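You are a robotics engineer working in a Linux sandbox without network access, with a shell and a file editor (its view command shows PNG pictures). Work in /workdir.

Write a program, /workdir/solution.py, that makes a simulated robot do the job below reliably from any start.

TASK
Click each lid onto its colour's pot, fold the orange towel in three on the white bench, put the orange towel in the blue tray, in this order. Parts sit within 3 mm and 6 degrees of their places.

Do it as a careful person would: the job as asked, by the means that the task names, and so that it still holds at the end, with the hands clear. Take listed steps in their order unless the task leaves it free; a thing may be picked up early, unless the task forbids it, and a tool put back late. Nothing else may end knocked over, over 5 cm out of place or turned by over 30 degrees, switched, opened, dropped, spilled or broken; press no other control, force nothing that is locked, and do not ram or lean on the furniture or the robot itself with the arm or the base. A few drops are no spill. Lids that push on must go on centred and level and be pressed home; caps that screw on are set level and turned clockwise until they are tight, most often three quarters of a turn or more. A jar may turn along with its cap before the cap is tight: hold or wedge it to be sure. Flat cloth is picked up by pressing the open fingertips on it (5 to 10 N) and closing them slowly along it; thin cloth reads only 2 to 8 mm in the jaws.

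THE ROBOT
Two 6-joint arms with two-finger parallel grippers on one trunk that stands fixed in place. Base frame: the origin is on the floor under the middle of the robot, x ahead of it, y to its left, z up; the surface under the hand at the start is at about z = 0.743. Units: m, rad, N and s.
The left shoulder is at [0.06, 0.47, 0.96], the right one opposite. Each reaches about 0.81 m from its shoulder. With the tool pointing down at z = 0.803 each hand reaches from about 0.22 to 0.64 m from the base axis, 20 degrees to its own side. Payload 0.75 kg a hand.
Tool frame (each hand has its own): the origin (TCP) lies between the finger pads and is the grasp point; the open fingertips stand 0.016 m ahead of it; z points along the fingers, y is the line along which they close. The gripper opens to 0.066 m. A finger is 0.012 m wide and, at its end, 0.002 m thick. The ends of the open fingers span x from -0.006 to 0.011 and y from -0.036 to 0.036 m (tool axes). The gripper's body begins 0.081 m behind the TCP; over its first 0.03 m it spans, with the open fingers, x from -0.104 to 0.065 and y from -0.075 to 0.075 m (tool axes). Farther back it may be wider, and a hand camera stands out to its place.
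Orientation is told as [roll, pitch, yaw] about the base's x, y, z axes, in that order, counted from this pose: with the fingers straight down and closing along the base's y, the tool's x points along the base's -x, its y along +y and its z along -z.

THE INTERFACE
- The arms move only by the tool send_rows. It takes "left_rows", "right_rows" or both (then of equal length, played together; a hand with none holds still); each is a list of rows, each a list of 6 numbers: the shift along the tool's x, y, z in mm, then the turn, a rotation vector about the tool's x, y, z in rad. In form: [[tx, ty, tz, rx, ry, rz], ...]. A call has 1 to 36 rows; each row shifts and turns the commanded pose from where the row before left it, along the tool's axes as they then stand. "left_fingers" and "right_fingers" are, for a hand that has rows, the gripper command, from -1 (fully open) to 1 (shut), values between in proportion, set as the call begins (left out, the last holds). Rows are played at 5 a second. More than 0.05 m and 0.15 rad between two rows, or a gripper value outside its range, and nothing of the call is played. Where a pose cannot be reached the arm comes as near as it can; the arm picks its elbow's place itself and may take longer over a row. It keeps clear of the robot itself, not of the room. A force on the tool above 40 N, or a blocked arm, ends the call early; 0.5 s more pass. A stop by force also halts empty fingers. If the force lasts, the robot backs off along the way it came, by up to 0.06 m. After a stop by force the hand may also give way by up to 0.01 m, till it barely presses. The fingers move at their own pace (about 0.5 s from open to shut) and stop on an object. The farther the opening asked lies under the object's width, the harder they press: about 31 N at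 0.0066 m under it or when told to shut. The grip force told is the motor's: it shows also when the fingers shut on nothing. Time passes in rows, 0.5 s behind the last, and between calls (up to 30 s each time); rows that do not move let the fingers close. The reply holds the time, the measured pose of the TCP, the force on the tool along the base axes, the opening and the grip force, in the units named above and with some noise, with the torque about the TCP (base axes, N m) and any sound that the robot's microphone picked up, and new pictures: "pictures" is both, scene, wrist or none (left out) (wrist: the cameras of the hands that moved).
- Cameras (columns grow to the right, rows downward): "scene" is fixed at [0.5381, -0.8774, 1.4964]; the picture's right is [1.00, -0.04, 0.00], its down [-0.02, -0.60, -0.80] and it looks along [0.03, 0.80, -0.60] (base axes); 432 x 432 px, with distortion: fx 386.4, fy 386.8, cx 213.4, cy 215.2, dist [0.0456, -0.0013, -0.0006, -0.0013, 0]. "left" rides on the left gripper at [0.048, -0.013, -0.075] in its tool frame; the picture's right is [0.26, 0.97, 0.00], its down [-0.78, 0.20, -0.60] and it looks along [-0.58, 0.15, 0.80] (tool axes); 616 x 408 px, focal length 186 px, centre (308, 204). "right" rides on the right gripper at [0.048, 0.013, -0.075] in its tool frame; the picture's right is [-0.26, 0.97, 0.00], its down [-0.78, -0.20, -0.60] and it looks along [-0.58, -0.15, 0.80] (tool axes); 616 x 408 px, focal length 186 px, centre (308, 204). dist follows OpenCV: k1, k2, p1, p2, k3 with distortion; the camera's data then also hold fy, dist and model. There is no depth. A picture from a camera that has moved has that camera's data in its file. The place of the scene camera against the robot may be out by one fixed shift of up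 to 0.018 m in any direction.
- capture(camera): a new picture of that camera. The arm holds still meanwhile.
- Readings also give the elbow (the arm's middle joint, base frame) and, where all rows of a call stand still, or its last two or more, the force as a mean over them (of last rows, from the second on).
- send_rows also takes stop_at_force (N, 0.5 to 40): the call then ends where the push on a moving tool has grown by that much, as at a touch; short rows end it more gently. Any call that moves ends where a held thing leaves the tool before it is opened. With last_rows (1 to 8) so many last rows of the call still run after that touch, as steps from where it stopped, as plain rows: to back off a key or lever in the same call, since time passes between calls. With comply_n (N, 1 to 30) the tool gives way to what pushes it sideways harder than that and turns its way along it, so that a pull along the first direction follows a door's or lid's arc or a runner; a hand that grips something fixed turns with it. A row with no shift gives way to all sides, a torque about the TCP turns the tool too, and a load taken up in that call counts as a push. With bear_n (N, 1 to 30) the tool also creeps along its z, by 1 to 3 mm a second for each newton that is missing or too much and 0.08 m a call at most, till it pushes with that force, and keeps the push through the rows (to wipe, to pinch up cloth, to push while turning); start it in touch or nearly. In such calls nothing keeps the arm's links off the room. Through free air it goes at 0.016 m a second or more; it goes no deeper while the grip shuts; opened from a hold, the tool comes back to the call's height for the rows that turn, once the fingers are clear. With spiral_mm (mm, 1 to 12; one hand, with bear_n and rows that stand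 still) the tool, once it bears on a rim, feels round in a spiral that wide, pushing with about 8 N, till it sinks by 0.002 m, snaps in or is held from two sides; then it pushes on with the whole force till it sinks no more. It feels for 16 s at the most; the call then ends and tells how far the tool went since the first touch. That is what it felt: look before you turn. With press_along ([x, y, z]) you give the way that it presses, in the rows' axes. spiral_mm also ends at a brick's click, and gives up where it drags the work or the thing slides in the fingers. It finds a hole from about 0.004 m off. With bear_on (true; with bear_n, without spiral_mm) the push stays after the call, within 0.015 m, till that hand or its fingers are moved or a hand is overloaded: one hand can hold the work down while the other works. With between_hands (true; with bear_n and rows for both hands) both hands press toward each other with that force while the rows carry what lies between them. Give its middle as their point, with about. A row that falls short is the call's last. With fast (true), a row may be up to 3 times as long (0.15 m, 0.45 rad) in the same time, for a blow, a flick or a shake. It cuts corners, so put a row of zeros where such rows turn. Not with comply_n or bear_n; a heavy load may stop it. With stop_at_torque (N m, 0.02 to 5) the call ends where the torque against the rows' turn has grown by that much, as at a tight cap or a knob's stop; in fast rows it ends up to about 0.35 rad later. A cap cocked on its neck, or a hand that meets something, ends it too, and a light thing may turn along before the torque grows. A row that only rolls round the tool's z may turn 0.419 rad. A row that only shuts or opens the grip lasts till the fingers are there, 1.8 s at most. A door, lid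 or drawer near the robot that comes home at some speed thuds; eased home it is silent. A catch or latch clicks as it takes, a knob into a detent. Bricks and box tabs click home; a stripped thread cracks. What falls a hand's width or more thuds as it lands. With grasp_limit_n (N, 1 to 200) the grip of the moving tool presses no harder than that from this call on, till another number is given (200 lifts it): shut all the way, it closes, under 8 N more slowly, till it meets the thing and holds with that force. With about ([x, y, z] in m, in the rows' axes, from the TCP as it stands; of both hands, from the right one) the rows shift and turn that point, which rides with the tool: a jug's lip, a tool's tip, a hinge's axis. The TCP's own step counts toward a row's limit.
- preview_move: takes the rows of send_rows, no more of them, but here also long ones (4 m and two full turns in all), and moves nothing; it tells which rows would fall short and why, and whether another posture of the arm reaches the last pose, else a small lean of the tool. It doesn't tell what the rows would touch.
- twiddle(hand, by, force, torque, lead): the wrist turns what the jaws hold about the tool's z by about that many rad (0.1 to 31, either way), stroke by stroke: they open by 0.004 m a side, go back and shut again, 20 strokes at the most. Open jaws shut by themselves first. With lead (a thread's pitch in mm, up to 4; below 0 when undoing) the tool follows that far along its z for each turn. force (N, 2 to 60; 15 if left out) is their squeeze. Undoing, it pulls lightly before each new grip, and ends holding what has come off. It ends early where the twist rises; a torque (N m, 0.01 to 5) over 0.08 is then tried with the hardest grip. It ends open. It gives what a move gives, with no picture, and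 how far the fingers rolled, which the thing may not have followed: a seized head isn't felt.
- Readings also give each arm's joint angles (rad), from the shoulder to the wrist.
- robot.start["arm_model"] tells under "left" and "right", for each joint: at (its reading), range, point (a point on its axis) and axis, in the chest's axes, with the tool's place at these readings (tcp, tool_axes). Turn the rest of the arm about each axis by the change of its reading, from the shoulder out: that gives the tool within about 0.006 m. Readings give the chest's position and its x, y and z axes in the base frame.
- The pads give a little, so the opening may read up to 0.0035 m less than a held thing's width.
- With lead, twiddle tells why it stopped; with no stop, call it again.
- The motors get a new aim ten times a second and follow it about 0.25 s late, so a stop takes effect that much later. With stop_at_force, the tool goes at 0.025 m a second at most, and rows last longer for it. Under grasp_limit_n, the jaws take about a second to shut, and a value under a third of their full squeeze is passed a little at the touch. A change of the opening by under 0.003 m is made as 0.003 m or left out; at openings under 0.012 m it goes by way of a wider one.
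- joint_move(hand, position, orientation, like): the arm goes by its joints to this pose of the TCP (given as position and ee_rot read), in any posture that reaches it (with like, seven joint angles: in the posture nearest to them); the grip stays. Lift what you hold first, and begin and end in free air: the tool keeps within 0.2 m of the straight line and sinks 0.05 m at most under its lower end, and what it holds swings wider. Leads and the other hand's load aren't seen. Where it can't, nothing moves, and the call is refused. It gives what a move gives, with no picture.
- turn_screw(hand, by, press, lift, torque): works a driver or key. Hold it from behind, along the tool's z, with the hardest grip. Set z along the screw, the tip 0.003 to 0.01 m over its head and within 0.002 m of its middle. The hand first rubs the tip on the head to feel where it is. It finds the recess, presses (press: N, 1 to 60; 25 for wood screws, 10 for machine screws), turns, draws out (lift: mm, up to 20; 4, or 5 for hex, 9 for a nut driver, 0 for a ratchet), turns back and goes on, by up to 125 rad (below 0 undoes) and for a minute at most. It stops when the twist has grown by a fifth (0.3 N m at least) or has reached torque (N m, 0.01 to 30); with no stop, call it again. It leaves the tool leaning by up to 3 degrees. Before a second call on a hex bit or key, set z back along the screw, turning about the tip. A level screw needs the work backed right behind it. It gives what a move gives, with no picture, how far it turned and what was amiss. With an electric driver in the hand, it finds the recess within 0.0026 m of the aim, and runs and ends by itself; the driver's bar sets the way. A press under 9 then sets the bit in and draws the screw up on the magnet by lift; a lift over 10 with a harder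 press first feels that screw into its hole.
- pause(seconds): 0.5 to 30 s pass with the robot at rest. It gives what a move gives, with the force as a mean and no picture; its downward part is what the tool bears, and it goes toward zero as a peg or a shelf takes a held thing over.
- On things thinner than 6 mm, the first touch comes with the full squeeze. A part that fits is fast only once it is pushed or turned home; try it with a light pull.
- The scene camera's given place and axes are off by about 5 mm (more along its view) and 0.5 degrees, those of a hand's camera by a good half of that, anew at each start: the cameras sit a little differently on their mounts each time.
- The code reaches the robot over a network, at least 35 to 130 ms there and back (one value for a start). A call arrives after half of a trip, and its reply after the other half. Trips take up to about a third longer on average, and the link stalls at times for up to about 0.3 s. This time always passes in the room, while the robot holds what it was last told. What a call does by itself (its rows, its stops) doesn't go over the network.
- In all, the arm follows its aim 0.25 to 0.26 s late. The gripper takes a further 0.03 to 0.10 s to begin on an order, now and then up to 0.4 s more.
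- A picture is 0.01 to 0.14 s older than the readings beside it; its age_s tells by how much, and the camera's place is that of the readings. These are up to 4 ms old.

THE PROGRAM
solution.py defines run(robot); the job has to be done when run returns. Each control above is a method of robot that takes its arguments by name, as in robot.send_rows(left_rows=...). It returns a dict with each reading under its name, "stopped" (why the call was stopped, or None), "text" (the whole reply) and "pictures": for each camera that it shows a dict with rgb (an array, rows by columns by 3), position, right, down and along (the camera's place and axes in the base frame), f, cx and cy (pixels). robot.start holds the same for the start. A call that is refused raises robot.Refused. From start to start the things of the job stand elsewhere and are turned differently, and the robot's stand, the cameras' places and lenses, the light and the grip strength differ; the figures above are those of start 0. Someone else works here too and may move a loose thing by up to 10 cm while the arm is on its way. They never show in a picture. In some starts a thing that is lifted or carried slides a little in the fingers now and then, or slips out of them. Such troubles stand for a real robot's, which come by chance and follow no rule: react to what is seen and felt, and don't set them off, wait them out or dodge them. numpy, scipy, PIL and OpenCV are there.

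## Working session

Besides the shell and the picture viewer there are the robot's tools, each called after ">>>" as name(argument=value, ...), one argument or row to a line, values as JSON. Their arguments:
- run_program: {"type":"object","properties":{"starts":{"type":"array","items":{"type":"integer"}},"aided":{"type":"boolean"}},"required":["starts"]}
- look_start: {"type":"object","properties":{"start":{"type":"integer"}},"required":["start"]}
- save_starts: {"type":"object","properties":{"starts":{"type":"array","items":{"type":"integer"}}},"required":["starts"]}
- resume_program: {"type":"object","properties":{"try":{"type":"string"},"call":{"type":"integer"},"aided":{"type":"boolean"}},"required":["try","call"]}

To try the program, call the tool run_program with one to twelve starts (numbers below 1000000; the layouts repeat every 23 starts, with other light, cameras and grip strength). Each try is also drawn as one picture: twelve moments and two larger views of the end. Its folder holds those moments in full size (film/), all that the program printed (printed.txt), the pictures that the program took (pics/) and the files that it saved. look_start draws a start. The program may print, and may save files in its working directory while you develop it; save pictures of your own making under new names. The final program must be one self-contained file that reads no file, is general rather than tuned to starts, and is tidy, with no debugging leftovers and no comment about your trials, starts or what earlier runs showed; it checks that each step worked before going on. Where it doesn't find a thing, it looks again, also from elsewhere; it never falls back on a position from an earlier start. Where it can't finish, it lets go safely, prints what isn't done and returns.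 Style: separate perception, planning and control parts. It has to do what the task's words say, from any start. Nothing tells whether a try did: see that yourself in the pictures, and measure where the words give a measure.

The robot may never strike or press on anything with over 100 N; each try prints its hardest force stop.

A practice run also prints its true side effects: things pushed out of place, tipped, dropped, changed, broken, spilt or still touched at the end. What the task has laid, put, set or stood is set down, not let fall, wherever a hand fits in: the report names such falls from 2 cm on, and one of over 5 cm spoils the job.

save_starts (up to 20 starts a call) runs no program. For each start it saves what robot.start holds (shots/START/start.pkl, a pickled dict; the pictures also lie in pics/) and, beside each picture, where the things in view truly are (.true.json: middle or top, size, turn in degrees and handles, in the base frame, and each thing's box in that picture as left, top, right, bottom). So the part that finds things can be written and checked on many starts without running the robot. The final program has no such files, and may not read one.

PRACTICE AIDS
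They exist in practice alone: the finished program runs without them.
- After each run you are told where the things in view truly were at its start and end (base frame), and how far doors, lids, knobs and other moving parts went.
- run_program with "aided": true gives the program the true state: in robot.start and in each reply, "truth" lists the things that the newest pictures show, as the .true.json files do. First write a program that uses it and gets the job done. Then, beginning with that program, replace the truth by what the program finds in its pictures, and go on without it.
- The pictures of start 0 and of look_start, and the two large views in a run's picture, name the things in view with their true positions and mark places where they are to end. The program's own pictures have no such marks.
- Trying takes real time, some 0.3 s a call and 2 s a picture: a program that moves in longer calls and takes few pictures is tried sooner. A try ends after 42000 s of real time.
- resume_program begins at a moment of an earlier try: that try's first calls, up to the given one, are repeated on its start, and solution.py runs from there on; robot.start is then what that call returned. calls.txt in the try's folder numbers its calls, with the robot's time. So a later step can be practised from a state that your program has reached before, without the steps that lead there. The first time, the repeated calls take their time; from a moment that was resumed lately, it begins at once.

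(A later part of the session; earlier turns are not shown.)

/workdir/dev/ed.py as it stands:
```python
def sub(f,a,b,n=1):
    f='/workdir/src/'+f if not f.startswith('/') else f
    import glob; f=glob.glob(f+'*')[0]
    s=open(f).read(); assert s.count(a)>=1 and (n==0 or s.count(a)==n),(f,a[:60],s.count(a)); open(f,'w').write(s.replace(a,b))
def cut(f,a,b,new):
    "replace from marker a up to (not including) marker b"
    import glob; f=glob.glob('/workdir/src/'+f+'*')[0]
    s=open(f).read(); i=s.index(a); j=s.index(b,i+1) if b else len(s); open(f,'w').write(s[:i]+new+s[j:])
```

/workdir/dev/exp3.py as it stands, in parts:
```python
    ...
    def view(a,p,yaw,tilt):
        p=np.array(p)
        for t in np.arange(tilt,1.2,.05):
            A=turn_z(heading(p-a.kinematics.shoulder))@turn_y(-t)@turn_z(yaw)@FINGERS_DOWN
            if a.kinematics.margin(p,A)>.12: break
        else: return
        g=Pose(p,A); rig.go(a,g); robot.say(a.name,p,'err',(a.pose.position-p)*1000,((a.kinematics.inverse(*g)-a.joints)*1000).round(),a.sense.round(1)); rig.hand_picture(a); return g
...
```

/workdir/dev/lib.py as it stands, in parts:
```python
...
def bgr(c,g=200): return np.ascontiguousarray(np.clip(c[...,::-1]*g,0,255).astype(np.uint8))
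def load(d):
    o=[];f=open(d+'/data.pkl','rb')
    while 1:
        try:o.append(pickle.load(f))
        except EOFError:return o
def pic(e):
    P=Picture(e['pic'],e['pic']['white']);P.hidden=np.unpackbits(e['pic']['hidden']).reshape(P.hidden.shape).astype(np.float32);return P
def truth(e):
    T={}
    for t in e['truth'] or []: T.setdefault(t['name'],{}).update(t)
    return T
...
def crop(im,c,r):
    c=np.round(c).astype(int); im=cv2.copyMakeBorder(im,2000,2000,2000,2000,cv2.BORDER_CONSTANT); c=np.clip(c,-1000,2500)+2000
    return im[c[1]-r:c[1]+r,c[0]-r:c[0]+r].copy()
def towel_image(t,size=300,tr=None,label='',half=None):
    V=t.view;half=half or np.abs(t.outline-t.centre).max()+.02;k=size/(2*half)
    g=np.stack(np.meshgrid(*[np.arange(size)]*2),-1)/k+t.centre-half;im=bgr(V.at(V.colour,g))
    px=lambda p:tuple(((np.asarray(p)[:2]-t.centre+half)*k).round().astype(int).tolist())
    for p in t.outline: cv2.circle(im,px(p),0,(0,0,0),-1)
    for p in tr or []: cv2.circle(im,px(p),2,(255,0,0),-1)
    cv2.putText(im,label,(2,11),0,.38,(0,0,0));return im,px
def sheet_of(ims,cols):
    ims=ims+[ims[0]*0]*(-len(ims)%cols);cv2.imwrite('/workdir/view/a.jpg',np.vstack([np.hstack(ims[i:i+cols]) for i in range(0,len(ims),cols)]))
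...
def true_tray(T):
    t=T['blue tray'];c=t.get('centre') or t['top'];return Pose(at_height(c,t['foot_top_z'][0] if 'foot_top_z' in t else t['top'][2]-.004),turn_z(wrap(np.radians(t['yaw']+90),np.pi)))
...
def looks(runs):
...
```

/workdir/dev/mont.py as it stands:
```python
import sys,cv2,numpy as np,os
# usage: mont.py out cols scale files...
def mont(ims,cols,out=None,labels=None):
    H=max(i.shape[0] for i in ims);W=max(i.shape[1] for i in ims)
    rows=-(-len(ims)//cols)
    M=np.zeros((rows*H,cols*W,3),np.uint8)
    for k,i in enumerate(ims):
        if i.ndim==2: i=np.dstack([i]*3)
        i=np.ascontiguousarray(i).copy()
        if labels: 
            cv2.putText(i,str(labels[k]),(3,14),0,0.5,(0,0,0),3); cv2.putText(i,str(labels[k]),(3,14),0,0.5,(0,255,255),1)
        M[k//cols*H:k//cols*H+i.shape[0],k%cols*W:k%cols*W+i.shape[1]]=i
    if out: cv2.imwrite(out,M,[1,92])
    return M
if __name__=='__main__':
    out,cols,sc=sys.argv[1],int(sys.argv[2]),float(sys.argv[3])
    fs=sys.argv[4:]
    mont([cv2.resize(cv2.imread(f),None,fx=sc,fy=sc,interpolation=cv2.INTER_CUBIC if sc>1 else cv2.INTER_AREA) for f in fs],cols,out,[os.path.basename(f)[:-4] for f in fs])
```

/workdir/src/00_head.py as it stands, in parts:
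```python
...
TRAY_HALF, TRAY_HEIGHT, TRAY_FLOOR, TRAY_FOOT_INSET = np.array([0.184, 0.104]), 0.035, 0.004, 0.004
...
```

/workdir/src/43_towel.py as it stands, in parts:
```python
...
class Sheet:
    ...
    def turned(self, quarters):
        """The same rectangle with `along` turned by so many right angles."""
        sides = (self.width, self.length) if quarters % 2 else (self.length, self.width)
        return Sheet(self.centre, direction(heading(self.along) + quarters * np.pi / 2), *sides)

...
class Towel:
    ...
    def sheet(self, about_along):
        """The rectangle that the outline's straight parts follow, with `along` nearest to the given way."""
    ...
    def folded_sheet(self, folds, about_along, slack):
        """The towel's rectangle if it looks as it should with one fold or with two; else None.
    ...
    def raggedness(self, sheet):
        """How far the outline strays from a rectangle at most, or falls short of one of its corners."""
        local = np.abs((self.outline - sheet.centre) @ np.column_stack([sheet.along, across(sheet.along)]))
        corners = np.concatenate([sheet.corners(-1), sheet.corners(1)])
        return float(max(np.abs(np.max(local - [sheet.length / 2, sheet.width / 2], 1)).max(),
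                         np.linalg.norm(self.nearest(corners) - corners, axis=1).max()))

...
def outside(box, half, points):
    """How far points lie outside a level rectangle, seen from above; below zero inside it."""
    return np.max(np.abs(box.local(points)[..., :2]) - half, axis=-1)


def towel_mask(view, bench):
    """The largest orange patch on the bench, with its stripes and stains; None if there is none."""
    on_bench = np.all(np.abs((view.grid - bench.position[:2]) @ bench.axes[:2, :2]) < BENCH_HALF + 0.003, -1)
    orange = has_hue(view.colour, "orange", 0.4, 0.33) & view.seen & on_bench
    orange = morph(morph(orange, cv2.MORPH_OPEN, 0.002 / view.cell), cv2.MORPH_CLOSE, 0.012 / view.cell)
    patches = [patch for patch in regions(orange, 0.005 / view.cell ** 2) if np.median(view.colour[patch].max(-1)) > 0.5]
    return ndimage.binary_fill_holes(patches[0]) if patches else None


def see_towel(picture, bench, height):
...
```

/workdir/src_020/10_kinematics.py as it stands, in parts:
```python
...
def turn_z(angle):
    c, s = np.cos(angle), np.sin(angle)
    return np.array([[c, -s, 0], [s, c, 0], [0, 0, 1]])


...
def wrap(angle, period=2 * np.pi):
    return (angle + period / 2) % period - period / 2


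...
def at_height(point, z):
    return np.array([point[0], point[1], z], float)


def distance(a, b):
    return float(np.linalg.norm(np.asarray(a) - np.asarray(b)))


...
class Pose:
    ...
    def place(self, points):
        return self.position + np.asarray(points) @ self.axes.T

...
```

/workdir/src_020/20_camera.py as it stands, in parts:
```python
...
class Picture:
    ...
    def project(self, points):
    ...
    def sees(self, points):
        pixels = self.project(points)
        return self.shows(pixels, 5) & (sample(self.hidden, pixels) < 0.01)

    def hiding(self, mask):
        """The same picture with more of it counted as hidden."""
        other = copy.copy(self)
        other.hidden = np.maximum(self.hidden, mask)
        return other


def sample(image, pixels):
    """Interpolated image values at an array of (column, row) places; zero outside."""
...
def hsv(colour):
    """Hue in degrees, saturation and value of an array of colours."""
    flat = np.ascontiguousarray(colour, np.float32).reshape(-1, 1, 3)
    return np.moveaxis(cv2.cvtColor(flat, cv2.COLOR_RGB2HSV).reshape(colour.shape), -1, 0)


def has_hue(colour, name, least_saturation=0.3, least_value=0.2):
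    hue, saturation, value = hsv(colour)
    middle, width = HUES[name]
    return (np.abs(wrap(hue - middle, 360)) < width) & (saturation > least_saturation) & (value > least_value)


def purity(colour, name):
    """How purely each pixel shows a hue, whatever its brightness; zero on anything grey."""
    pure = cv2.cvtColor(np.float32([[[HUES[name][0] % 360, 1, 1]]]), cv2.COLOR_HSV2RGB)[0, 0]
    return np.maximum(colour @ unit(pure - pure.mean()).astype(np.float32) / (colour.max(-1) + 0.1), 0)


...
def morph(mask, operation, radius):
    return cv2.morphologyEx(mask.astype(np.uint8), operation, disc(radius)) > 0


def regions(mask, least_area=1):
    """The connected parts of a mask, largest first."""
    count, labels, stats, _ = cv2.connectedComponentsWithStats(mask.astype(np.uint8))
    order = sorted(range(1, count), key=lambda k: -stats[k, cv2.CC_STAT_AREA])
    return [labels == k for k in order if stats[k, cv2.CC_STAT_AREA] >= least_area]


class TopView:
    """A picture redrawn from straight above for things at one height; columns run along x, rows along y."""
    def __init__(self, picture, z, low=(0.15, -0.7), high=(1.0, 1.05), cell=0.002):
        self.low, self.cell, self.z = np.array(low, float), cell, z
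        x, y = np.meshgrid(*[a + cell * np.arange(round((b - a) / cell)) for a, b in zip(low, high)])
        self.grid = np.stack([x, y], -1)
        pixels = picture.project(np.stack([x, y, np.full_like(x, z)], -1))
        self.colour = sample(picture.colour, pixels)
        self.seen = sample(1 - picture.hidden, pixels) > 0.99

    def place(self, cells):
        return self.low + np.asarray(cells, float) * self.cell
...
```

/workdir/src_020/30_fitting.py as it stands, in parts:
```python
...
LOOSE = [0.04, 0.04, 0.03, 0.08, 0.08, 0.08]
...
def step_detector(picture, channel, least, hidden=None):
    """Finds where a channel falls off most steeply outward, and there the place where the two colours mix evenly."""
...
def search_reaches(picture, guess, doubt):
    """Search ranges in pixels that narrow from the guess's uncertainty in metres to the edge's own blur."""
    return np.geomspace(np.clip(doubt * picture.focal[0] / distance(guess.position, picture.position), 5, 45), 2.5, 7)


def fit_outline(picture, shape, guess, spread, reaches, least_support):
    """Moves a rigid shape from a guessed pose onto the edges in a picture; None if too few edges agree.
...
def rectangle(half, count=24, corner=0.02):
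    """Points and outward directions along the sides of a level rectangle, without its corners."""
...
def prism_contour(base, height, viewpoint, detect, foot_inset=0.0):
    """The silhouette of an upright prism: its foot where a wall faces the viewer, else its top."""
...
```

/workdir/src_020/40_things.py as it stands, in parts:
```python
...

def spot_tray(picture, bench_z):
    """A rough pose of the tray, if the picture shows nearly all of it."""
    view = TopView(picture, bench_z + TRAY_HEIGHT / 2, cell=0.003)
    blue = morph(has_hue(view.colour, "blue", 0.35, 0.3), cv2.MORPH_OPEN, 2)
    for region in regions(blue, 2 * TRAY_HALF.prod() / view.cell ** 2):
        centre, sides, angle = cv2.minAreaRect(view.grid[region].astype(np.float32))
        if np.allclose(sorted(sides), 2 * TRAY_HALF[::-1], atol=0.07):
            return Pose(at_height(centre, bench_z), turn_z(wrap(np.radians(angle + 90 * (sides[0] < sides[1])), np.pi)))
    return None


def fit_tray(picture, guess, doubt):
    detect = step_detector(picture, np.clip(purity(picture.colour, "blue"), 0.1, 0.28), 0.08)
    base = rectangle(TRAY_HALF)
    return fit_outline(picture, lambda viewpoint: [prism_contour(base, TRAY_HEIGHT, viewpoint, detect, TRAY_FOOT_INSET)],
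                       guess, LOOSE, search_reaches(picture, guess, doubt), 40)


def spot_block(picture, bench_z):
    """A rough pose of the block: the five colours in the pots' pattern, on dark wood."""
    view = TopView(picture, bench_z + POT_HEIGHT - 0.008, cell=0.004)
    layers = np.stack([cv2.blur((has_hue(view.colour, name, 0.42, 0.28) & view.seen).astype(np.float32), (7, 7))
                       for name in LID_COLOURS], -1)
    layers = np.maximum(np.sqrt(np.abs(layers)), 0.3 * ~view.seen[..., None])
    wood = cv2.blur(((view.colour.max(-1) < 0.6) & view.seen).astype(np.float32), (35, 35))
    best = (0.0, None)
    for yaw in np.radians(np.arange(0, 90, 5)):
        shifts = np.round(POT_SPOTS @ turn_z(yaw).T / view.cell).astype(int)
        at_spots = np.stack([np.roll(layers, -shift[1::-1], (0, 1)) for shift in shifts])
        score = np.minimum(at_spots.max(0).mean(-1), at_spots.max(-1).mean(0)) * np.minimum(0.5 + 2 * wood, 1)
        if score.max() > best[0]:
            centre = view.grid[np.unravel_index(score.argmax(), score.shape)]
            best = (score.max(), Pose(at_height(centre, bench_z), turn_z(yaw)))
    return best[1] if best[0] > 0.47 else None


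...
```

```bash
cd /workdir && cat src/70_lids.py src/55_planning.py
```

```text
# ======================================================================================
# Control: the lids
# ======================================================================================

class LidJob:
    """Clicks each lid onto the pot of its colour.

    A lid fits more closely than the arm can aim. So it is hooked on: tipped with its near side low, slid
    forward till that side meets the pot, which centres it, and then levelled and pushed down.
    """

    GRIP_HEIGHT, SQUEEZE, TIPPED, EASY_REACH = 0.0045, 0.036, 0.2, 0.675
    HOOK = ((-0.007, 0.011, TIPPED), (-0.007, -0.0015, TIPPED), (0.0015, -0.003, 0.15), (0.0015, -0.005, 0.0),
            (0.0, -0.009, 0.0))

    def __init__(self, lookout):
        self.lookout, self.rig, self.survey, self.arm = lookout, lookout.rig, lookout.survey, lookout.rig.left
        self.pots, self.places = {}, {}
        self.on, self.clicked = set(), set()
        self.tilt, self.drawn = 0.0, np.zeros(3)

    def run(self):
        self.find_block()
        for _ in range(4):
            for name in self.waiting():
                if np.linalg.norm(self.reach_to(name)) > self.EASY_REACH and name not in self.on:
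                    self.draw_block_near(name)
                self.cap(name)
            self.find_block()
            if not self.waiting():
                break
        self.push_block_back()
        if self.waiting():
            raise Unfinished("these lids are not clicked on: " + ", ".join(self.waiting()))

    def reach_to(self, name):
        return at_height(self.rim(name) - self.arm.kinematics.shoulder, 0)

    def waiting(self):
        """The colours that are still to be done, the nearest pot first."""
        return sorted(set(LID_COLOURS) - self.clicked, key=lambda name: np.linalg.norm(self.reach_to(name)))

    def draw_block_near(self, name):
        """Takes an open pot and slides the block by it till the farthest pot is within easy reach."""
        arm, reach = self.arm, self.reach_to(self.waiting()[-1])
        shift = unit(reach) * (self.EASY_REACH - 0.02) - reach
        tool = self.hover(name, plan_tilt(self.survey, arm.kinematics, [self.rim(name), self.rim(name) + shift]),
                          opening=FULL_OPENING)
        block = self.track_block(self.lookout.look(arm))
        if not block:
            return self.find_block()
        tool = tool.shifted(self.rim(name, block) - tool.place([0.006, 0, 0.001]))
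        self.rig.settle(arm, tool.raised(0.02), 0.002)
        self.rig.go(arm, tool, free=False)
        self.rig.grip([arm], 0.0)
        self.rig.go(arm, tool.shifted(shift), speed=0.06, free=False)
        self.release()
        self.find_block()
        self.drawn = self.drawn + at_height(self.survey.pose("block").position - block.position, 0)

    def push_block_back(self):
        """Pushes the block back to where it stood, with the half-open fingers against its middle pot."""
        arm = self.arm
        for _ in range(3):
            if np.linalg.norm(self.drawn) < 0.025:
                return
            block, way = self.survey.pose("block"), -unit(self.drawn)
            middle = block.position + UP * 0.035
            first, last = plan_push(self.survey, arm.kinematics, [middle - 0.03 * way, middle - 0.025 * way - self.drawn])
            self.rig.travel({arm: first.raised(0.05)}, opening=0.028)
            self.rig.settle(arm, first.raised(0.025), 0.002)
            self.rig.go(arm, first, last, speed=0.05, free=False)
            self.rig.go(arm, arm.pose.shifted(-0.004 * way), arm.pose.shifted(0.04 * UP - 0.015 * way))
            self.find_block()
            self.drawn = self.drawn + at_height(self.survey.pose("block").position - block.position, 0)

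    def release(self):
        self.rig.go(self.arm, self.arm.pose, free=False)
        self.rig.grip([self.arm], FULL_OPENING)
        self.rig.go(self.arm, self.arm.goal.raised(0.04))

    def cap(self, name):
        self.rig.clicks = 0
        try:
            if self.lift_off(name) or self.pick(name):
                self.put_on(name)
        finally:
            if self.arm.holds_lid:
                self.put_back(name)
        for _ in range(2):
            if name in self.on and not self.rig.clicks:
                self.press(name)
        if name in self.on and self.rig.clicks:
            self.clicked.add(name)

    def rim(self, name, block=None):
        return (block or self.survey.pose("block")).place(at_height(POT_SPOTS[self.pots[name]], POT_HEIGHT))

    def spot(self, picture, name, block):
        return spot_lid(picture, name, self.survey.pose("bench"), self.survey.pose("tray"), block)

    def note_lids(self, picture):
        """Remembers where the picture shows loose lids."""
        block = self.survey.pose("block") if "block" in self.survey else spot_block(picture, self.survey.bench_z)
        places = {name: self.spot(picture, name, block) for name in set(LID_COLOURS) - self.on}
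        self.places.update({name: place for name, place in places.items() if place is not None})

    def find_block(self):
        for picture in self.lookout.pictures(self.arm):
            self.note_lids(picture)
            guess = spot_block(picture, self.survey.bench_z)
            if guess and self.identify_block(self.lookout.look_around(self.arm, guess.position, 0.11)):
                return
        raise Unfinished("the pots were not found")

    def identify_block(self, picture):
        guess = spot_block(picture, self.survey.bench_z)
        pots = guess and assign_pots(picture, guess)
        fit = pots and fit_block(picture, guess, 0.012, {pots[name]: name for name in self.on})
        if fit:
            self.pots = pots
            self.rig.sight("block", picture, fit)
            self.on -= {name for name in self.on if shows_rim(picture, fit, pots[name])}
            self.clicked &= self.on
        return bool(fit)

    def track_block(self, picture):
        """The block in a close picture, if it still stands about where it stood."""
        lids = {self.pots[name]: name for name in self.on}
        fits = [fit_block(picture, self.survey.pose("block").shifted(shift), 0.006, lids, LEVEL)
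                for shift in [np.zeros(3), *circle(0.006, 6)[0]]]
        return self.rig.sight("block", picture, cheapest((-fit.support.sum(), fit) for fit in fits if fit)[1])

    def find_lid(self, name):
        if name not in self.places:
            for picture in self.lookout.pictures(self.arm):
                self.note_lids(picture)
                if name in self.places:
                    break
        return self.places.pop(name, None)

    def pick(self, name):
        arm = self.arm
        for attempt in (0, 0, 0, 1, 2, 3):
            place = self.find_lid(name)
            if place is None:
                return False
            self.tilt = plan_tilt(self.survey, arm.kinematics, [place, self.rim(name)], self.TIPPED)
            tool = easiest_yaw(self.survey, arm.kinematics, place, abs(self.tilt - 0.2 * attempt))[1]
            self.rig.travel({arm: tool.shifted(0.04 * UP - 0.025 * tool.axes[:, 2])}, opening=FULL_OPENING)
            picture = self.lookout.look(arm)
            seen = self.spot(picture, name, self.survey.pose("block"))
            lid = seen is not None and fit_lid(picture, name, Pose(seen, np.eye(3)), 0.01)
            if seen is not None:
                self.places[name] = seen
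            if lid and distance(seen, place) < 0.035 and self.grasp(name, lid, picture, LEVEL):
                return True
        return False

    def lift_off(self, name):
        """Takes up again a lid that lies on its pot without having clicked."""
        if name not in self.on:
            return False
        self.tilt = plan_tilt(self.survey, self.arm.kinematics, [self.rim(name)], self.TIPPED)
        self.hover(name, self.tilt, opening=FULL_OPENING)
        picture = self.lookout.look(self.arm)
        guess = Pose(self.rim(name, self.track_block(picture)) - UP * 0.006, np.eye(3))
        lid = fit_lid(picture, name, guess, 0.012, PERCHED)
        self.on.discard(name)
        return bool(lid) and distance(lid.position, guess.position) < 0.02 and self.grasp(name, lid, picture, PERCHED)

    def grasp(self, name, lid, picture, spread):
        """Takes a lid, unless a last look from just above it shows that it has moved."""
        arm = self.arm
        tool = easiest_yaw(self.survey, arm.kinematics, lid.position + UP * self.GRIP_HEIGHT, self.tilt,
                           hindrance=lambda option: 0.6 * clutter_under_fingers(picture, option))[1]
        self.rig.travel({arm: tool.raised(0.045)}, 0.05)
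        self.rig.settle(arm, tool.raised(0.014), 0.002)
        again = fit_lid(self.rig.hand_picture(arm), name, lid, 0.008, spread)
        if again and distance(again.position, lid.position) < 0.007:
            self.rig.go(arm, tool, free=False)
            self.rig.grip([arm], self.SQUEEZE)
            arm.load = tool.relative(Pose(lid.position, level_axes(tool)))
        if not arm.holds_lid:
            self.rig.grip([arm], FULL_OPENING)
            self.rig.go(arm, tool.raised(0.05))
        return arm.holds_lid

    def hover(self, name, tilt, **options):
        """Goes to where the camera sees a pot's mouth clear of the fingers; gives the pose for working on it."""
        tool = easiest_yaw(self.survey, self.arm.kinematics, self.rim(name), tilt, self.TIPPED)[1]
        axes = tool.axes @ turn_y(-self.TIPPED)
        self.rig.travel({self.arm: Pose(tool.position + axes @ [-0.042, 0, -0.05], axes)}, 0.075, **options)
        return tool

    def put_back(self, name):
        tip = self.places[name] + UP * (self.GRIP_HEIGHT + 0.002)
        tool = easiest_yaw(self.survey, self.arm.kinematics, tip, self.tilt)[1]
        self.rig.travel({self.arm: tool}, 0.085, free=False)
        self.rig.grip([self.arm], FULL_OPENING)

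    def put_on(self, name):
        arm = self.arm
        for _ in range(4):
            self.hover(name, self.tilt)
            if not arm.holds_lid:
                return False
            picture = self.rig.hand_picture(arm)
            lid = fit_lid(picture, name, arm.pose.carry(arm.load), 0.007, IN_HAND)
            if not lid or lid.axes[2, 2] < np.cos(2.2 * self.TIPPED):
                return False
            grasp = lid.relative(arm.pose)
            block = self.track_block(picture.hiding(lid_mask(picture, lid, 0.002)))
            if not block:
                self.find_block()
            elif self.hook(name, Pose(self.rim(name, block), level_axes(arm.pose)), grasp):
                return True
        return False

    def hook(self, name, rim, grasp):
        """Sets the held lid over the rim and lets go of it; False, still holding it, if it doesn't go on."""
        arm = self.arm
        path = [rim.carry(Pose(np.array([ahead, 0, up]), turn_y(-tipped))).carry(grasp) for ahead, up, tipped in self.HOOK]
        self.rig.settle(arm, path[0])
        self.rig.go(arm, path[1].raised(-0.001), free=False)
        lag = 0.002 + np.clip(arm.pose.position[2] - path[1].position[2], 0, 0.004)
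        self.rig.go(arm, *[pose.raised(-lag) for pose in path[1:]], speed=0.04, free=False)
        if not self.rig.clicks:
            self.rig.go(arm, arm.pose.raised(path[-1].position[2] - arm.pose.position[2] - 0.01), free=False)
        if not (self.rig.clicks or arm.holds_lid and arm.pose.position[2] < path[-1].position[2] + 0.0055):
            return False
        self.on.add(name)
        self.release()
        return True

    def press(self, name):
        """Presses on the lid's middle with the shut fingertips, ever harder, till it clicks."""
        arm = self.arm
        tool = self.hover(name, plan_tilt(self.survey, arm.kinematics, [self.rim(name)]), opening=0.02)
        block = self.track_block(self.lookout.look(arm))
        if not block:
            return self.find_block()
        top = self.rim(name, block) + UP * (SEATED_LID_TOP - POT_HEIGHT)
        tool = tool.shifted(top - tool.place(FINGERTIP))
        self.rig.settle(arm, tool.raised(0.012), 0.002)
        self.rig.go(arm, tool, free=False)
        for force in (14, 22, 28, 33, 37, 40):
            if self.rig.clicks or np.linalg.norm(arm.force) > 35:
                break
            arm.push = -UP * force
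            self.rig.go(arm, tool.raised(arm.pose.position[2] - tool.position[2] - 0.0005), free=False, rest=1)
        arm.push = np.zeros(3)
        self.rig.go(arm, tool.raised(0.04))


# ======================================================================================
# Planning: where a hand can go
# ======================================================================================

FINGERTIP = np.array([0.004, 0.0, 0.016])
HAND_OUTLINE = np.array([(x, side * y, z) for side in (1, -1) for x, y, z in (
    (0.03, 0.075, -0.07), (-0.03, 0.075, -0.07), (0.03, 0.075, -0.111), (-0.03, 0.075, -0.111),
    (-0.104, 0.025, -0.1), (-0.11, 0.025, -0.13), (0.065, 0.025, -0.072), (0.04, 0.045, -0.22), (-0.04, 0.045, -0.22))])
FINGER_OUTLINE = np.array([(0.003 + x * (0.004 + 0.28 * back), y * (0.002 + 0.33 * back), 0.016 - back)
                           for back in np.linspace(0, 0.07, 8) for x in (-1, 1) for y in (-1, 1)])
HAND_BALLS = np.array([(0, 0, -0.02, 0.04), (0, 0.045, -0.085, 0.038), (0, -0.045, -0.085, 0.038), (0, 0, -0.14, 0.042),
                       (-0.078, 0, -0.11, 0.036), (0.045, 0, -0.08, 0.026)])
OBSTACLES = (("tray", TRAY_HALF, TRAY_HEIGHT), ("block", BLOCK_HALF, SEATED_LID_TOP))
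STAND_FRONT, STAND_TOP = 0.18, 0.835


def cheapest(options):
    """Of pairs of cost and choice, the one that costs least."""
    return min(options, key=lambda option: option[0], default=(np.inf, None))


def tool_pose(tip, yaw, tilt, spin=0.0):
    """The fingertips at a point and pointing forward along a heading by `tilt`; `spin` turns the jaws."""
    axes = turn_z(yaw) @ turn_y(-tilt) @ turn_z(spin) @ FINGERS_DOWN
    return Pose(np.asarray(tip, float) - axes @ FINGERTIP, axes)


def level_axes(tool):
    """Level axes that head the way the tool does."""
    return turn_z(heading(np.cross(tool.axes[:, 1], UP)))


def parking_pose(survey, kinematics):
    return tool_pose(at_height(kinematics.shoulder + [0.28, 0, 0], survey.bench_z + 0.22), 0.0, 0.0)


def clearance(survey, points):
    """How far points stay from the bench, from what may stand beyond its far edges, from the robot's own stand,
    and from tray and block."""
    on_bench = survey.pose("bench").local(points)
    gaps = [BENCH_HALF[0] - on_bench[:, 0], BENCH_HALF[1] - np.abs(on_bench[:, 1]), on_bench[:, 2],
            np.maximum(points[:, 0] - STAND_FRONT, points[:, 2] - STAND_TOP)]
    for name, half, height in OBSTACLES:
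        if name in survey:
            gaps.append(np.maximum(outside(survey.pose(name), half, points), on_bench[:, 2] - height))
    return float(np.min(gaps))


def finger_clearance(survey, tool, opening):
    """How far the fingers stay from the block and from the tray's wall, on whichever side of it they are."""
    points = tool.place(FINGER_OUTLINE + np.sign(FINGER_OUTLINE) * [0, opening / 2, 0])
    gaps = [np.inf]
    for name, half, height in OBSTACLES:
        if name in survey:
            beside = outside(survey.pose(name), half, points)
            beside = -beside - 2 * TRAY_FOOT_INSET if name == "tray" and beside[0] < 0 else beside
            gaps.append(np.maximum(beside, points[:, 2] - survey.bench_z - height).min())
    return float(min(gaps))


def strain(survey, kinematics, tool, lift=0.0):
    """Zero where the hand fits and the arm reaches, also when raised by `lift`; more the worse it is."""
    effort = max(kinematics.effort(tool.raised(height)) for height in {0.0, lift})
    return effort + 200 * max(0.008 - clearance(survey, tool.place(HAND_OUTLINE)), 0)


def easiest_yaw(survey, kinematics, tip, tilt, tipped=0.0, hindrance=lambda tool: 0.0):
    """The cost and the pose of the best heading for a tilt at a point, where the hand may tip farther."""
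    def cost(off):
        tools = [tool_pose(tip, outward + off, tilt + more) for more in sorted({0.0, tipped})]
        return max(strain(survey, kinematics, tool, 0.03) for tool in tools) + 0.3 * abs(off) + hindrance(tools[0]), tools[0]
    outward = heading(tip - kinematics.shoulder)
    return cheapest(map(cost, np.radians(np.arange(-90, 91, 15))))


def plan_tilt(survey, kinematics, tips, tipped=0.0):
    """The one tilt that suits the arm best at all the points; at the last the hand may tip farther."""
    def cost(tilt):
        return abs(tilt - 0.07) + sum(easiest_yaw(survey, kinematics, tip, tilt, tipped * (tip is tips[-1]))[0]
                                      for tip in tips)
    return min(np.radians(np.arange(0, 53, 4)), key=cost)


def plan_push(survey, kinematics, tips):
    """Poses that take the fingertips, pointing forward, from one place to another."""
    options = [[tool_pose(tip, heading(tips[1] - tips[0]), tilt) for tip in tips] for tilt in np.radians(np.arange(20, 41, 4))]
    return min(options, key=lambda tools: sum(strain(survey, kinematics, tool) for tool in tools))


def plan_view(survey, kinematics, lens, points):
    """A near and steep pose that has all the points in sight; `lens` is the hand's picture in the tool frame."""
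    target = points.mean(0)
    outward = heading(target - kinematics.shoulder)
    options = []
    for tilt, off in itertools.product(np.radians(np.arange(0, 57, 4)), np.radians(np.arange(-60, 61, 15))):
        axes = tool_pose(target, outward + off, tilt).axes
        reach, ahead = (grid.ravel() for grid in np.meshgrid(np.arange(0.24, 0.65, 0.04), np.arange(0, 0.45, 0.07)))
        sights = unit(np.column_stack([-ahead, 0 * ahead, 1 + 0 * ahead]))
        eyes = target - reach[:, None] * sights @ axes.T
        places = eyes - axes @ lens.position
        coarseness = np.sum((points - eyes[:, None]) ** 2, -1).max(1) / (eyes - target)[:, 2]
        costs = 20 * np.mean(~lens.sees((points - places[:, None]) @ axes), 1) + 3 * coarseness + 0.1 * abs(off)
        options += [(cost, Pose(place, axes)) for cost, place in zip(costs, places)]
    best = (np.inf, None)
    for cost, tool in sorted(options, key=lambda option: option[0]):
        if cost < best[0]:
            best = cheapest([best, (cost + strain(survey, kinematics, tool), tool)])
    return best[1]


def swing(kinematics, start, goal, floor):
    """Poses that lead from one to another by even turns of the joints, with the fingertips above a floor."""
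    def aloft(pose):
        ahead, _, height = pose.place(FINGERTIP)
        return pose.raised(max(floor - height, STAND_TOP + 0.06 - 4 * max(ahead - STAND_FRONT - 0.05, 0) - height, 0))
    ends = [kinematics.within_reach(kinematics.inverse(*aloft(pose))) for pose in (start, goal)]
    return [aloft(Pose(*kinematics.forward(q))) for q in np.linspace(*ends, 7)] + [goal]
```

```bash
cd /workdir/dev && cat > t_expo.py <<'E'
from lib import *
ims=[]
want=sys.argv[2:]
for name,e,last,b in looks(sys.argv[1]):
    P=pic(last);z=e['z']+.005
    C=e['C']
    if not len(C): continue
    c=e['centre']
    px=P.project(np.c_[c+np.random.default_rng(0).uniform(-.04,.04,(200,2)),np.full(200,z)])
    raw=sample(P.rgb,px);h,s,v=hsv(sample(P.colour,px))
    if np.percentile(h,90)>40 or name in want: print(name,'white',P.white.round(),'raw',np.median(raw,0),'hue',np.percentile(h,[10,50,90]).round(),'sat',np.percentile(s,[10,50,90]).round(2))
    if name in want: ims.append(np.hstack([P.rgb[...,::-1].astype(np.uint8),bgr(P.colour)]))
if ims: sheet_of(ims,1)
E
python t_expo.py 027 123#224 123#287 | head -70
```

```text
101#408 white [241. 211. 222.] raw [254.046 152.288  90.601] hue [27. 29. 41.] sat [0.18 0.61 0.65]
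101#428 white [255. 223. 235.] raw [254.61  164.623  97.822] hue [30. 33. 45.] sat [0.21 0.58 0.62]
114#474 white [252. 241. 233.] raw [254.312 207.393 128.22 ] hue [37. 41. 52.] sat [0.1  0.46 0.54]
123#207 white [254. 222. 183.] raw [254.585 200.496 100.486] hue [45. 47. 48.] sat [0.44 0.45 0.48]
123#224 white [254. 222. 183.] raw [253.754 202.971 101.707] hue [45. 49. 54.] sat [0.14 0.44 0.52]
123#270 white [255. 223. 184.] raw [254.777 184.277  89.422] hue [39. 40. 41.] sat [0.49 0.51 0.54]
123#287 white [254. 222. 183.] raw [254.606 200.531 100.22 ] hue [43. 47. 50.] sat [0.42 0.45 0.53]
123#350 white [254. 222. 183.] raw [254.576 187.616  92.706] hue [40. 41. 43.] sat [0.46 0.49 0.52]
123#366 white [254. 222. 183.] raw [254.431 167.742  67.665] hue [32. 37. 40.] sat [0.54 0.63 0.74]
123#397 white [253. 221. 182.] raw [254.507 159.309  62.455] hue [30. 34. 45.] sat [0.4  0.66 0.72]
123#458 white [255. 223. 184.] raw [254.685 187.797  88.382] hue [40. 42. 44.] sat [0.47 0.52 0.57]
123#521 white [255. 223. 184.] raw [254.756 182.966  85.974] hue [38. 40. 44.] sat [0.46 0.53 0.58]
123#538 white [254. 222. 183.] raw [254.656 187.276  90.452] hue [39. 42. 43.] sat [0.47 0.5  0.56]
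123#572 white [255. 223. 184.] raw [254.146 174.5    80.273] hue [35. 37. 41.] sat [0.21 0.56 0.61]
137#790 white [255. 243. 239.] raw [254.605 195.95   89.703] hue [37. 42. 52.] sat [0.22 0.62 0.7 ]
```

View /workdir/view/a.jpg

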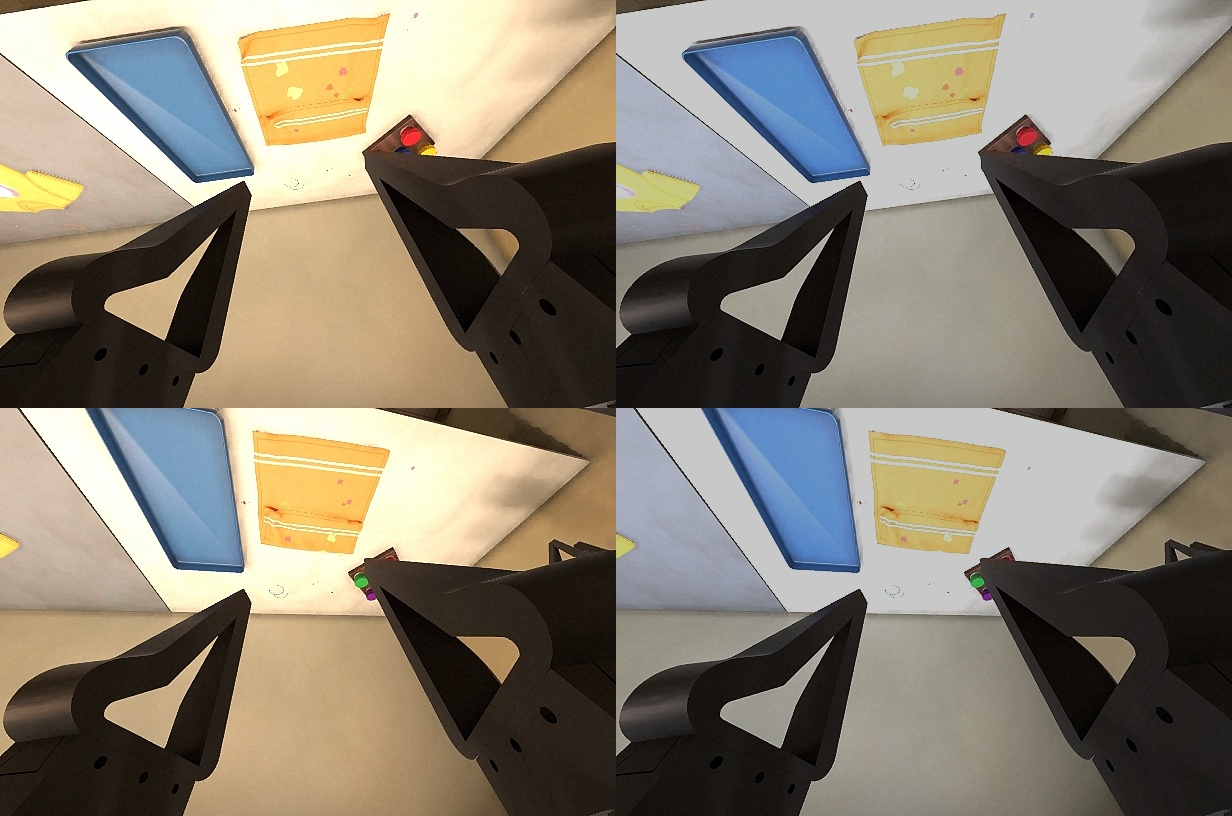

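```bash
cd /workdir/dev && python - <<'E'
from ed import *
sub('00_',''''purple": (292, 28)}'''[1:],'''purple": (292, 28), "glaring orange": (39, 19)}''')
sub('20_','''        self.seen = sample(1 - picture.hidden, pixels) > 0.99
''','''        self.seen = sample(1 - picture.hidden, pixels) > 0.99
        self.glaring = self.colour.max(-1) > 245 / picture.white.max()
''')
sub('43_','''    orange = has_hue(view.colour, "orange", 0.4, 0.33) & view.seen & on_bench
    orange = morph(morph(orange, cv2.MORPH_OPEN,''','''    orange = has_hue(view.colour, "orange", 0.4, 0.33) | view.glaring & has_hue(view.colour, "glaring orange", 0.28)
    orange = morph(morph(orange & view.seen & on_bench, cv2.MORPH_OPEN,''')
sub('40_','regions(blue, 2 * TRAY_HALF.prod() / view.cell ** 2)','regions(blue, 0.6 * TRAY_HALF.prod() / view.cell ** 2)')
E
cat > t_tray.py <<'E'
from lib import *
ims=[]
for d in sorted(glob.glob('../runs/%s_start*'%sys.argv[1])):
    ev=load(d);z=[e['z'] for e in ev if e['kind']=='towel']
    if not z: continue
    z=z[-1];n=ok=0;out=[]
    for e in ev:
        if e['kind']=='pic':
            T=truth(e)
            if 'orange towel' not in T or 'blue tray' not in T: continue
            t=true_tray(T);C=np.array(T['orange towel']['own_corners'])
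            if outside(t,TRAY_HALF,C.mean(0))>0: continue
            P=pic(e)
            if P.sees(t.place(rectangle(TRAY_HALF,4,0)[0])).mean()<.9: continue
            g=spot_tray(P,z);f=g and fit_tray(P,g,.03)
            out.append('%s#%d:%s'%(e['cam'][0],e['n'],'nospot' if not g else 'nofit' if not f else round(distance(f.position[:2],t.position[:2])*1000)))
            if not f and len(ims)<8: ims.append(crop(bgr(P.colour),P.project(t.position),130))
    print(d[-9:],' '.join(out))
if ims: sheet_of(ims,4)
E
python t_tray.py 027
cat > t_resee.py <<'E'
from lib import *
ims=[]
for name,e,last,b in looks(sys.argv[1]):
    t=see_towel(pic(last),b,.003+.004*e['folds'])
    sh=t.sheet(e['u'])
    if e['folds']==2 and sh.length>sh.width: sh=sh.turned(1)
    r=t.raggedness(sh);o=e['sheet']
    if abs(r-e['rag'])>.004 and e['folds']:
        print(name,e['op'],'%dx%d r%d -> %dx%d r%d'%tuple(1000*np.array([o['length'],o['width'],e['rag'],sh.length,sh.width,r])),bool(t.folded_sheet(e['folds'],e['u'],.027)))
    if abs(cv2.contourArea(e['outline'].astype(np.float32))-t.area)>.003: ims.append(towel_image(t,200,label=name)[0]);print(name,'area')
if ims: sheet_of(ims,6)
E
python t_resee.py 027
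```

```text
_start101 s#420:7 s#426:7
_start104 s#244:12 s#250:34 r#254:4
_start110 s#305:5 s#311:5
_start114 s#320:4 s#326:4 s#466:4 s#472:4 r#476:0 r#477:1 s#478:4 s#490:5 r#492:1 r#493:1 s#494:5 s#506:5
_start123 s#564:5 s#570:4
_start137 s#782:6 s#788:nospot
_start161 s#401:7 s#407:7 r#411:1 r#412:1 s#413:6 r#415:2 r#418:nofit s#427:6 r#429:2
_start179 s#260:6 s#266:5
_start215 s#297:7 s#303:nospot s#421:7 s#427:6
7_start35 s#301:8 s#307:9 r#311:9 r#312:9 s#313:7 s#325:nospot
7_start46 s#502:9 s#508:9 s#618:8 s#624:9
114#275 LAY 244x277 r21 -> 247x280 r14 True
114#422 area
123#224 LAY 263x165 r122 -> 264x286 r14 True
123#224 area
123#287 LAY 263x283 r131 -> 266x283 r15 True
123#287 area
123#505 LAY 253x288 r28 -> 253x289 r20 True
46#510 stow 126x300 r42 -> 120x301 r36 False
```

```bash
cd /workdir/dev && python t_tray.py 027 >/dev/null
```

```text
(no output)
```

View /workdir/view/a.jpg

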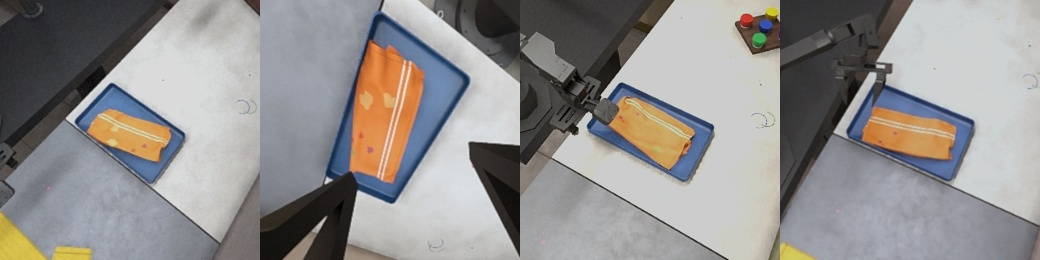

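```bash
cd /workdir/dev && python - <<'E'
from ed import *
cut('40_','def spot_tray','def spot_block','''def spot_tray(picture, bench_z):
    """A rough pose of the tray, if the picture shows nearly all of it; the towel may lie in it."""
    view = TopView(picture, bench_z + TRAY_HEIGHT / 2, cell=0.003)
    blue = morph(has_hue(view.colour, "blue", 0.35, 0.3), cv2.MORPH_OPEN, 2)
    with_towel = morph(blue | is_orange(view), cv2.MORPH_CLOSE, 3)
    for region in itertools.chain(*[regions(mask, 2 * TRAY_HALF.prod() / view.cell ** 2) for mask in (blue, with_towel)]):
        centre, sides, angle = cv2.minAreaRect(view.grid[region & blue].astype(np.float32))
        if np.allclose(sorted(sides), 2 * TRAY_HALF[::-1], atol=0.07):
            return Pose(at_height(centre, bench_z), turn_z(wrap(np.radians(angle + 90 * (sides[0] < sides[1])), np.pi)))
    return None


def fit_tray(picture, guess, doubt):
    picture = picture.hiding(morph(is_orange(picture), cv2.MORPH_DILATE, 2))
    detect = step_detector(picture, np.clip(purity(picture.colour, "blue"), 0.1, 0.28), 0.08)
    base = rectangle(TRAY_HALF)
    return fit_outline(picture, lambda viewpoint: [prism_contour(base, TRAY_HEIGHT, viewpoint, detect, TRAY_FOOT_INSET)],
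                       guess, LOOSE, search_reaches(picture, guess, doubt), 40)


''')
sub('20_','''        self.glaring = self.colour.max(-1) > 245 / picture.white.max()
''','')
sub('20_','''        self.colour = sample(picture.colour, pixels)
''','''        self.colour, self.white = sample(picture.colour, pixels), picture.white
''')
sub('20_','''def purity(''','''def is_orange(image):
    """Where a picture or a top view shows the towel's colour; glare turns it toward yellow."""
    glaring = image.colour.max(-1) > 245 / image.white.max()
    return has_hue(image.colour, "orange", 0.4, 0.33) | glaring & has_hue(image.colour, "glaring orange", 0.28)


def purity(''')
sub('43_','''    orange = has_hue(view.colour, "orange", 0.4, 0.33) | view.glaring & has_hue(view.colour, "glaring orange", 0.28)
    orange = morph(morph(orange & view.seen & on_bench, cv2.MORPH_OPEN,''','''    orange = is_orange(view) & view.seen & on_bench
    orange = morph(morph(orange, cv2.MORPH_OPEN,''')
E
python t_tray.py 027; cat t_start.py; time python t_start.py | tail -8
```

```text
_start101 s#420:7 s#426:7
_start104 s#244:12 s#250:34 r#254:4
_start110 s#305:5 s#311:5
_start114 s#320:4 s#326:4 s#466:4 s#472:4 r#476:0 r#477:1 s#478:4 s#490:5 r#492:1 r#493:1 s#494:5 s#506:5
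_start123 s#564:5 s#570:4
_start137 s#782:7 s#788:7
_start161 s#401:7 s#407:7 r#411:1 r#412:1 s#413:6 r#415:2 r#418:3 s#427:6 r#429:2
_start179 s#260:6 s#266:5
_start215 s#297:7 s#303:7 s#421:7 s#427:6
7_start35 s#301:8 s#307:8 r#311:9 r#312:9 s#313:7 s#325:8
7_start46 s#502:9 s#508:9 s#618:8 s#624:9
"start-up perception on all shots, scene camera"
from lib import *
import time
E=[];t0=time.time()
for s in SHOTS:
    d,T=shot(s);b=true_bench(T);P=Picture(d['pictures']['scene']);g=spot_bench(P);f=fit_bench(P,g,.04)
    er=lambda g,b,per=np.pi:[distance(g.position[:2],b.position[:2]),abs(np.degrees(wrap(heading(g.axes[:,0])-heading(b.axes[:,0]),per)))] if g else [9,9]
    t=spot_tray(P,b.position[2]);k=spot_block(P,b.position[2]);K=T['paint pot block'];K=Pose(np.array(K['centre']),turn_z(np.radians(K['yaw'])))
    E.append(er(g,b)+er(f,b)+er(t,true_tray(T))+er(k,K,np.pi/2))
    if max(E[-1][::2])>.045: print(s,np.array(E[-1]))
print(np.percentile(E,[50,90,97],axis=0),(time.time()-t0)/len(E))
169 [ 0.016  1.     0.003  0.481  0.014  0.568  0.291 40.   ]
176 [0.035 1.    0.024 0.334 0.035 0.29  0.066 2.   ]
190 [0.042 0.    0.023 0.059 9.    9.    0.046 2.   ]
196 [0.007 0.    0.006 0.008 0.011 0.236 9.    9.   ]
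197 [0.056 0.    0.019 0.023 0.02  0.289 0.027 0.   ]
[[0.02  0.    0.015 0.238 0.016 0.289 0.021 1.   ]
 [0.034 1.    0.022 0.603 0.026 1.    0.043 2.   ]
 [0.042 1.    0.028 0.821 0.036 1.787 0.109 3.   ]] 0.8280219214779514
real	1m58.811s
user	1m56.041s
sys	0m2.051s
```

```bash
cd /workdir; cd dev; cat tab.py; python tab.py 027 fold; python tw.py 027 230 5 fold
```

```text
"tab.py run ops: parameters and outcome of towel moves"
from lib import *
rows=[]
for d in sorted(sum([glob.glob('../runs/%s_start*'%r) for r in sys.argv[1].split(',')],[])):
    for e in load(d):
        if e['kind']=='towel' and e['op'] in sys.argv[2:]:
            p=e['par'];sh=e['sheet']
            rows.append((e['op'],p.get('RELEASE_WIDTH',0),'%s#%d %s '%(d.split('start')[1],e['n'],e['op'][:2])+' '.join('%s%d'%(''.join(w[0] for w in k.split('_')).lower(),v*(1000 if abs(v)<1 else 1)) for k,v in p.items() if k.isupper())+' h%s t%s o%s z%s'%(p.get('held'),p.get('tilt'),np.round(p.get('op',[]),1).tolist(),p.get('z'))+' > %dx%d r%d top%d'%(sh['length']*1000,sh['width']*1000,e['rag']*1000,(e['T']['top_z']-e['z'])*1000 if e['T'] else 0)))
for r in sorted(rows): print(r[2].replace(', ',','))
101#269 fo  h0 t[0,0] o[1.7,0.0] z[24,25] > 251x287 r18 top19
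101#284 fo  h[1.2,2.0] t[0,0] o[1.2,2.0] z[15,14] > 131x293 r11 top23
101#408 fo  h[2.0,2.0] t[0,0] o[2.0,2.0] z[15,15] > 122x287 r14 top23
104#232 fo  h[2.3,1.9] t[0,0] o[2.3,1.9] z[11,14] > 125x288 r9 top28
110#293 fo  h[1.9,2.4] t[0,0] o[1.9,2.4] z[15,16] > 126x287 r10 top25
114#308 fo  h[1.9,2.2] t[0,0] o[2.2,2.2] z[16,11] > 122x288 r9 top22
114#454 fo  h[2.3,1.9] t[0,0] o[2.3,1.9] z[15,11] > 121x284 r10 top26
123#366 fo  h[2.2,2.6] t[0,0] o[2.2,2.6] z[13,16] > 112x287 r9 top28
123#553 fo  h[9.5,1.9] t[0,0] o[9.5,1.9] z[13,12] > 124x296 r3 top20
137#770 fo  h[1.5,2.2] t[42,6] o[1.5,2.2] z[12,15] > 130x290 r9 top32
137#918 fo  h0 t[30,6] o[2.2,0.0] z[23,26] > 236x286 r24 top31
137#922 fo  hNone tNone o[] zNone > 236x288 r23 top31
161#235 fo  h[2.2,2.2] t[0,0] o[2.2,2.2] z[14,13] > 127x289 r16 top28
161#389 fo  h[2.5,2.2] t[0,0] o[2.5,2.2] z[11,14] > 127x291 r9 top18
179#248 fo  h[2.0,2.3] t[0,0] o[2.0,2.3] z[9,15] > 121x285 r15 top32
215#238 fo  h[1.9,1.8] t[0,0] o[1.9,1.8] z[15,14] > 114x291 r8 top36
215#284 fo  h[2.4,1.4] t[0,0] o[2.4,1.4] z[15,12] > 122x297 r9 top24
215#411 fo  h[2.4,1.8] t[0,0] o[2.2,1.8] z[13,15] > 124x293 r10 top27
35#289 fo  h[1.7,2.4] t[24,0] o[1.7,2.4] z[15,14] > 123x290 r7 top27
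46#266 fo  h[1.6,2.2] t[0,0] o[1.6,2.2] z[12,14] > 136x283 r6 top26
46#377 fo  h[1.9,1.9] t[0,0] o[1.9,1.9] z[12,14] > 139x291 r17 top26
46#490 fo  h[1.6,2.2] t[12,0] o[1.6,2.2] z[17,14] > 132x302 r13 top23
46#606 fo  h[2.2,2.9] t[0,0] o[1.9,2.9] z[15,14] > 129x291 r9 top33
```

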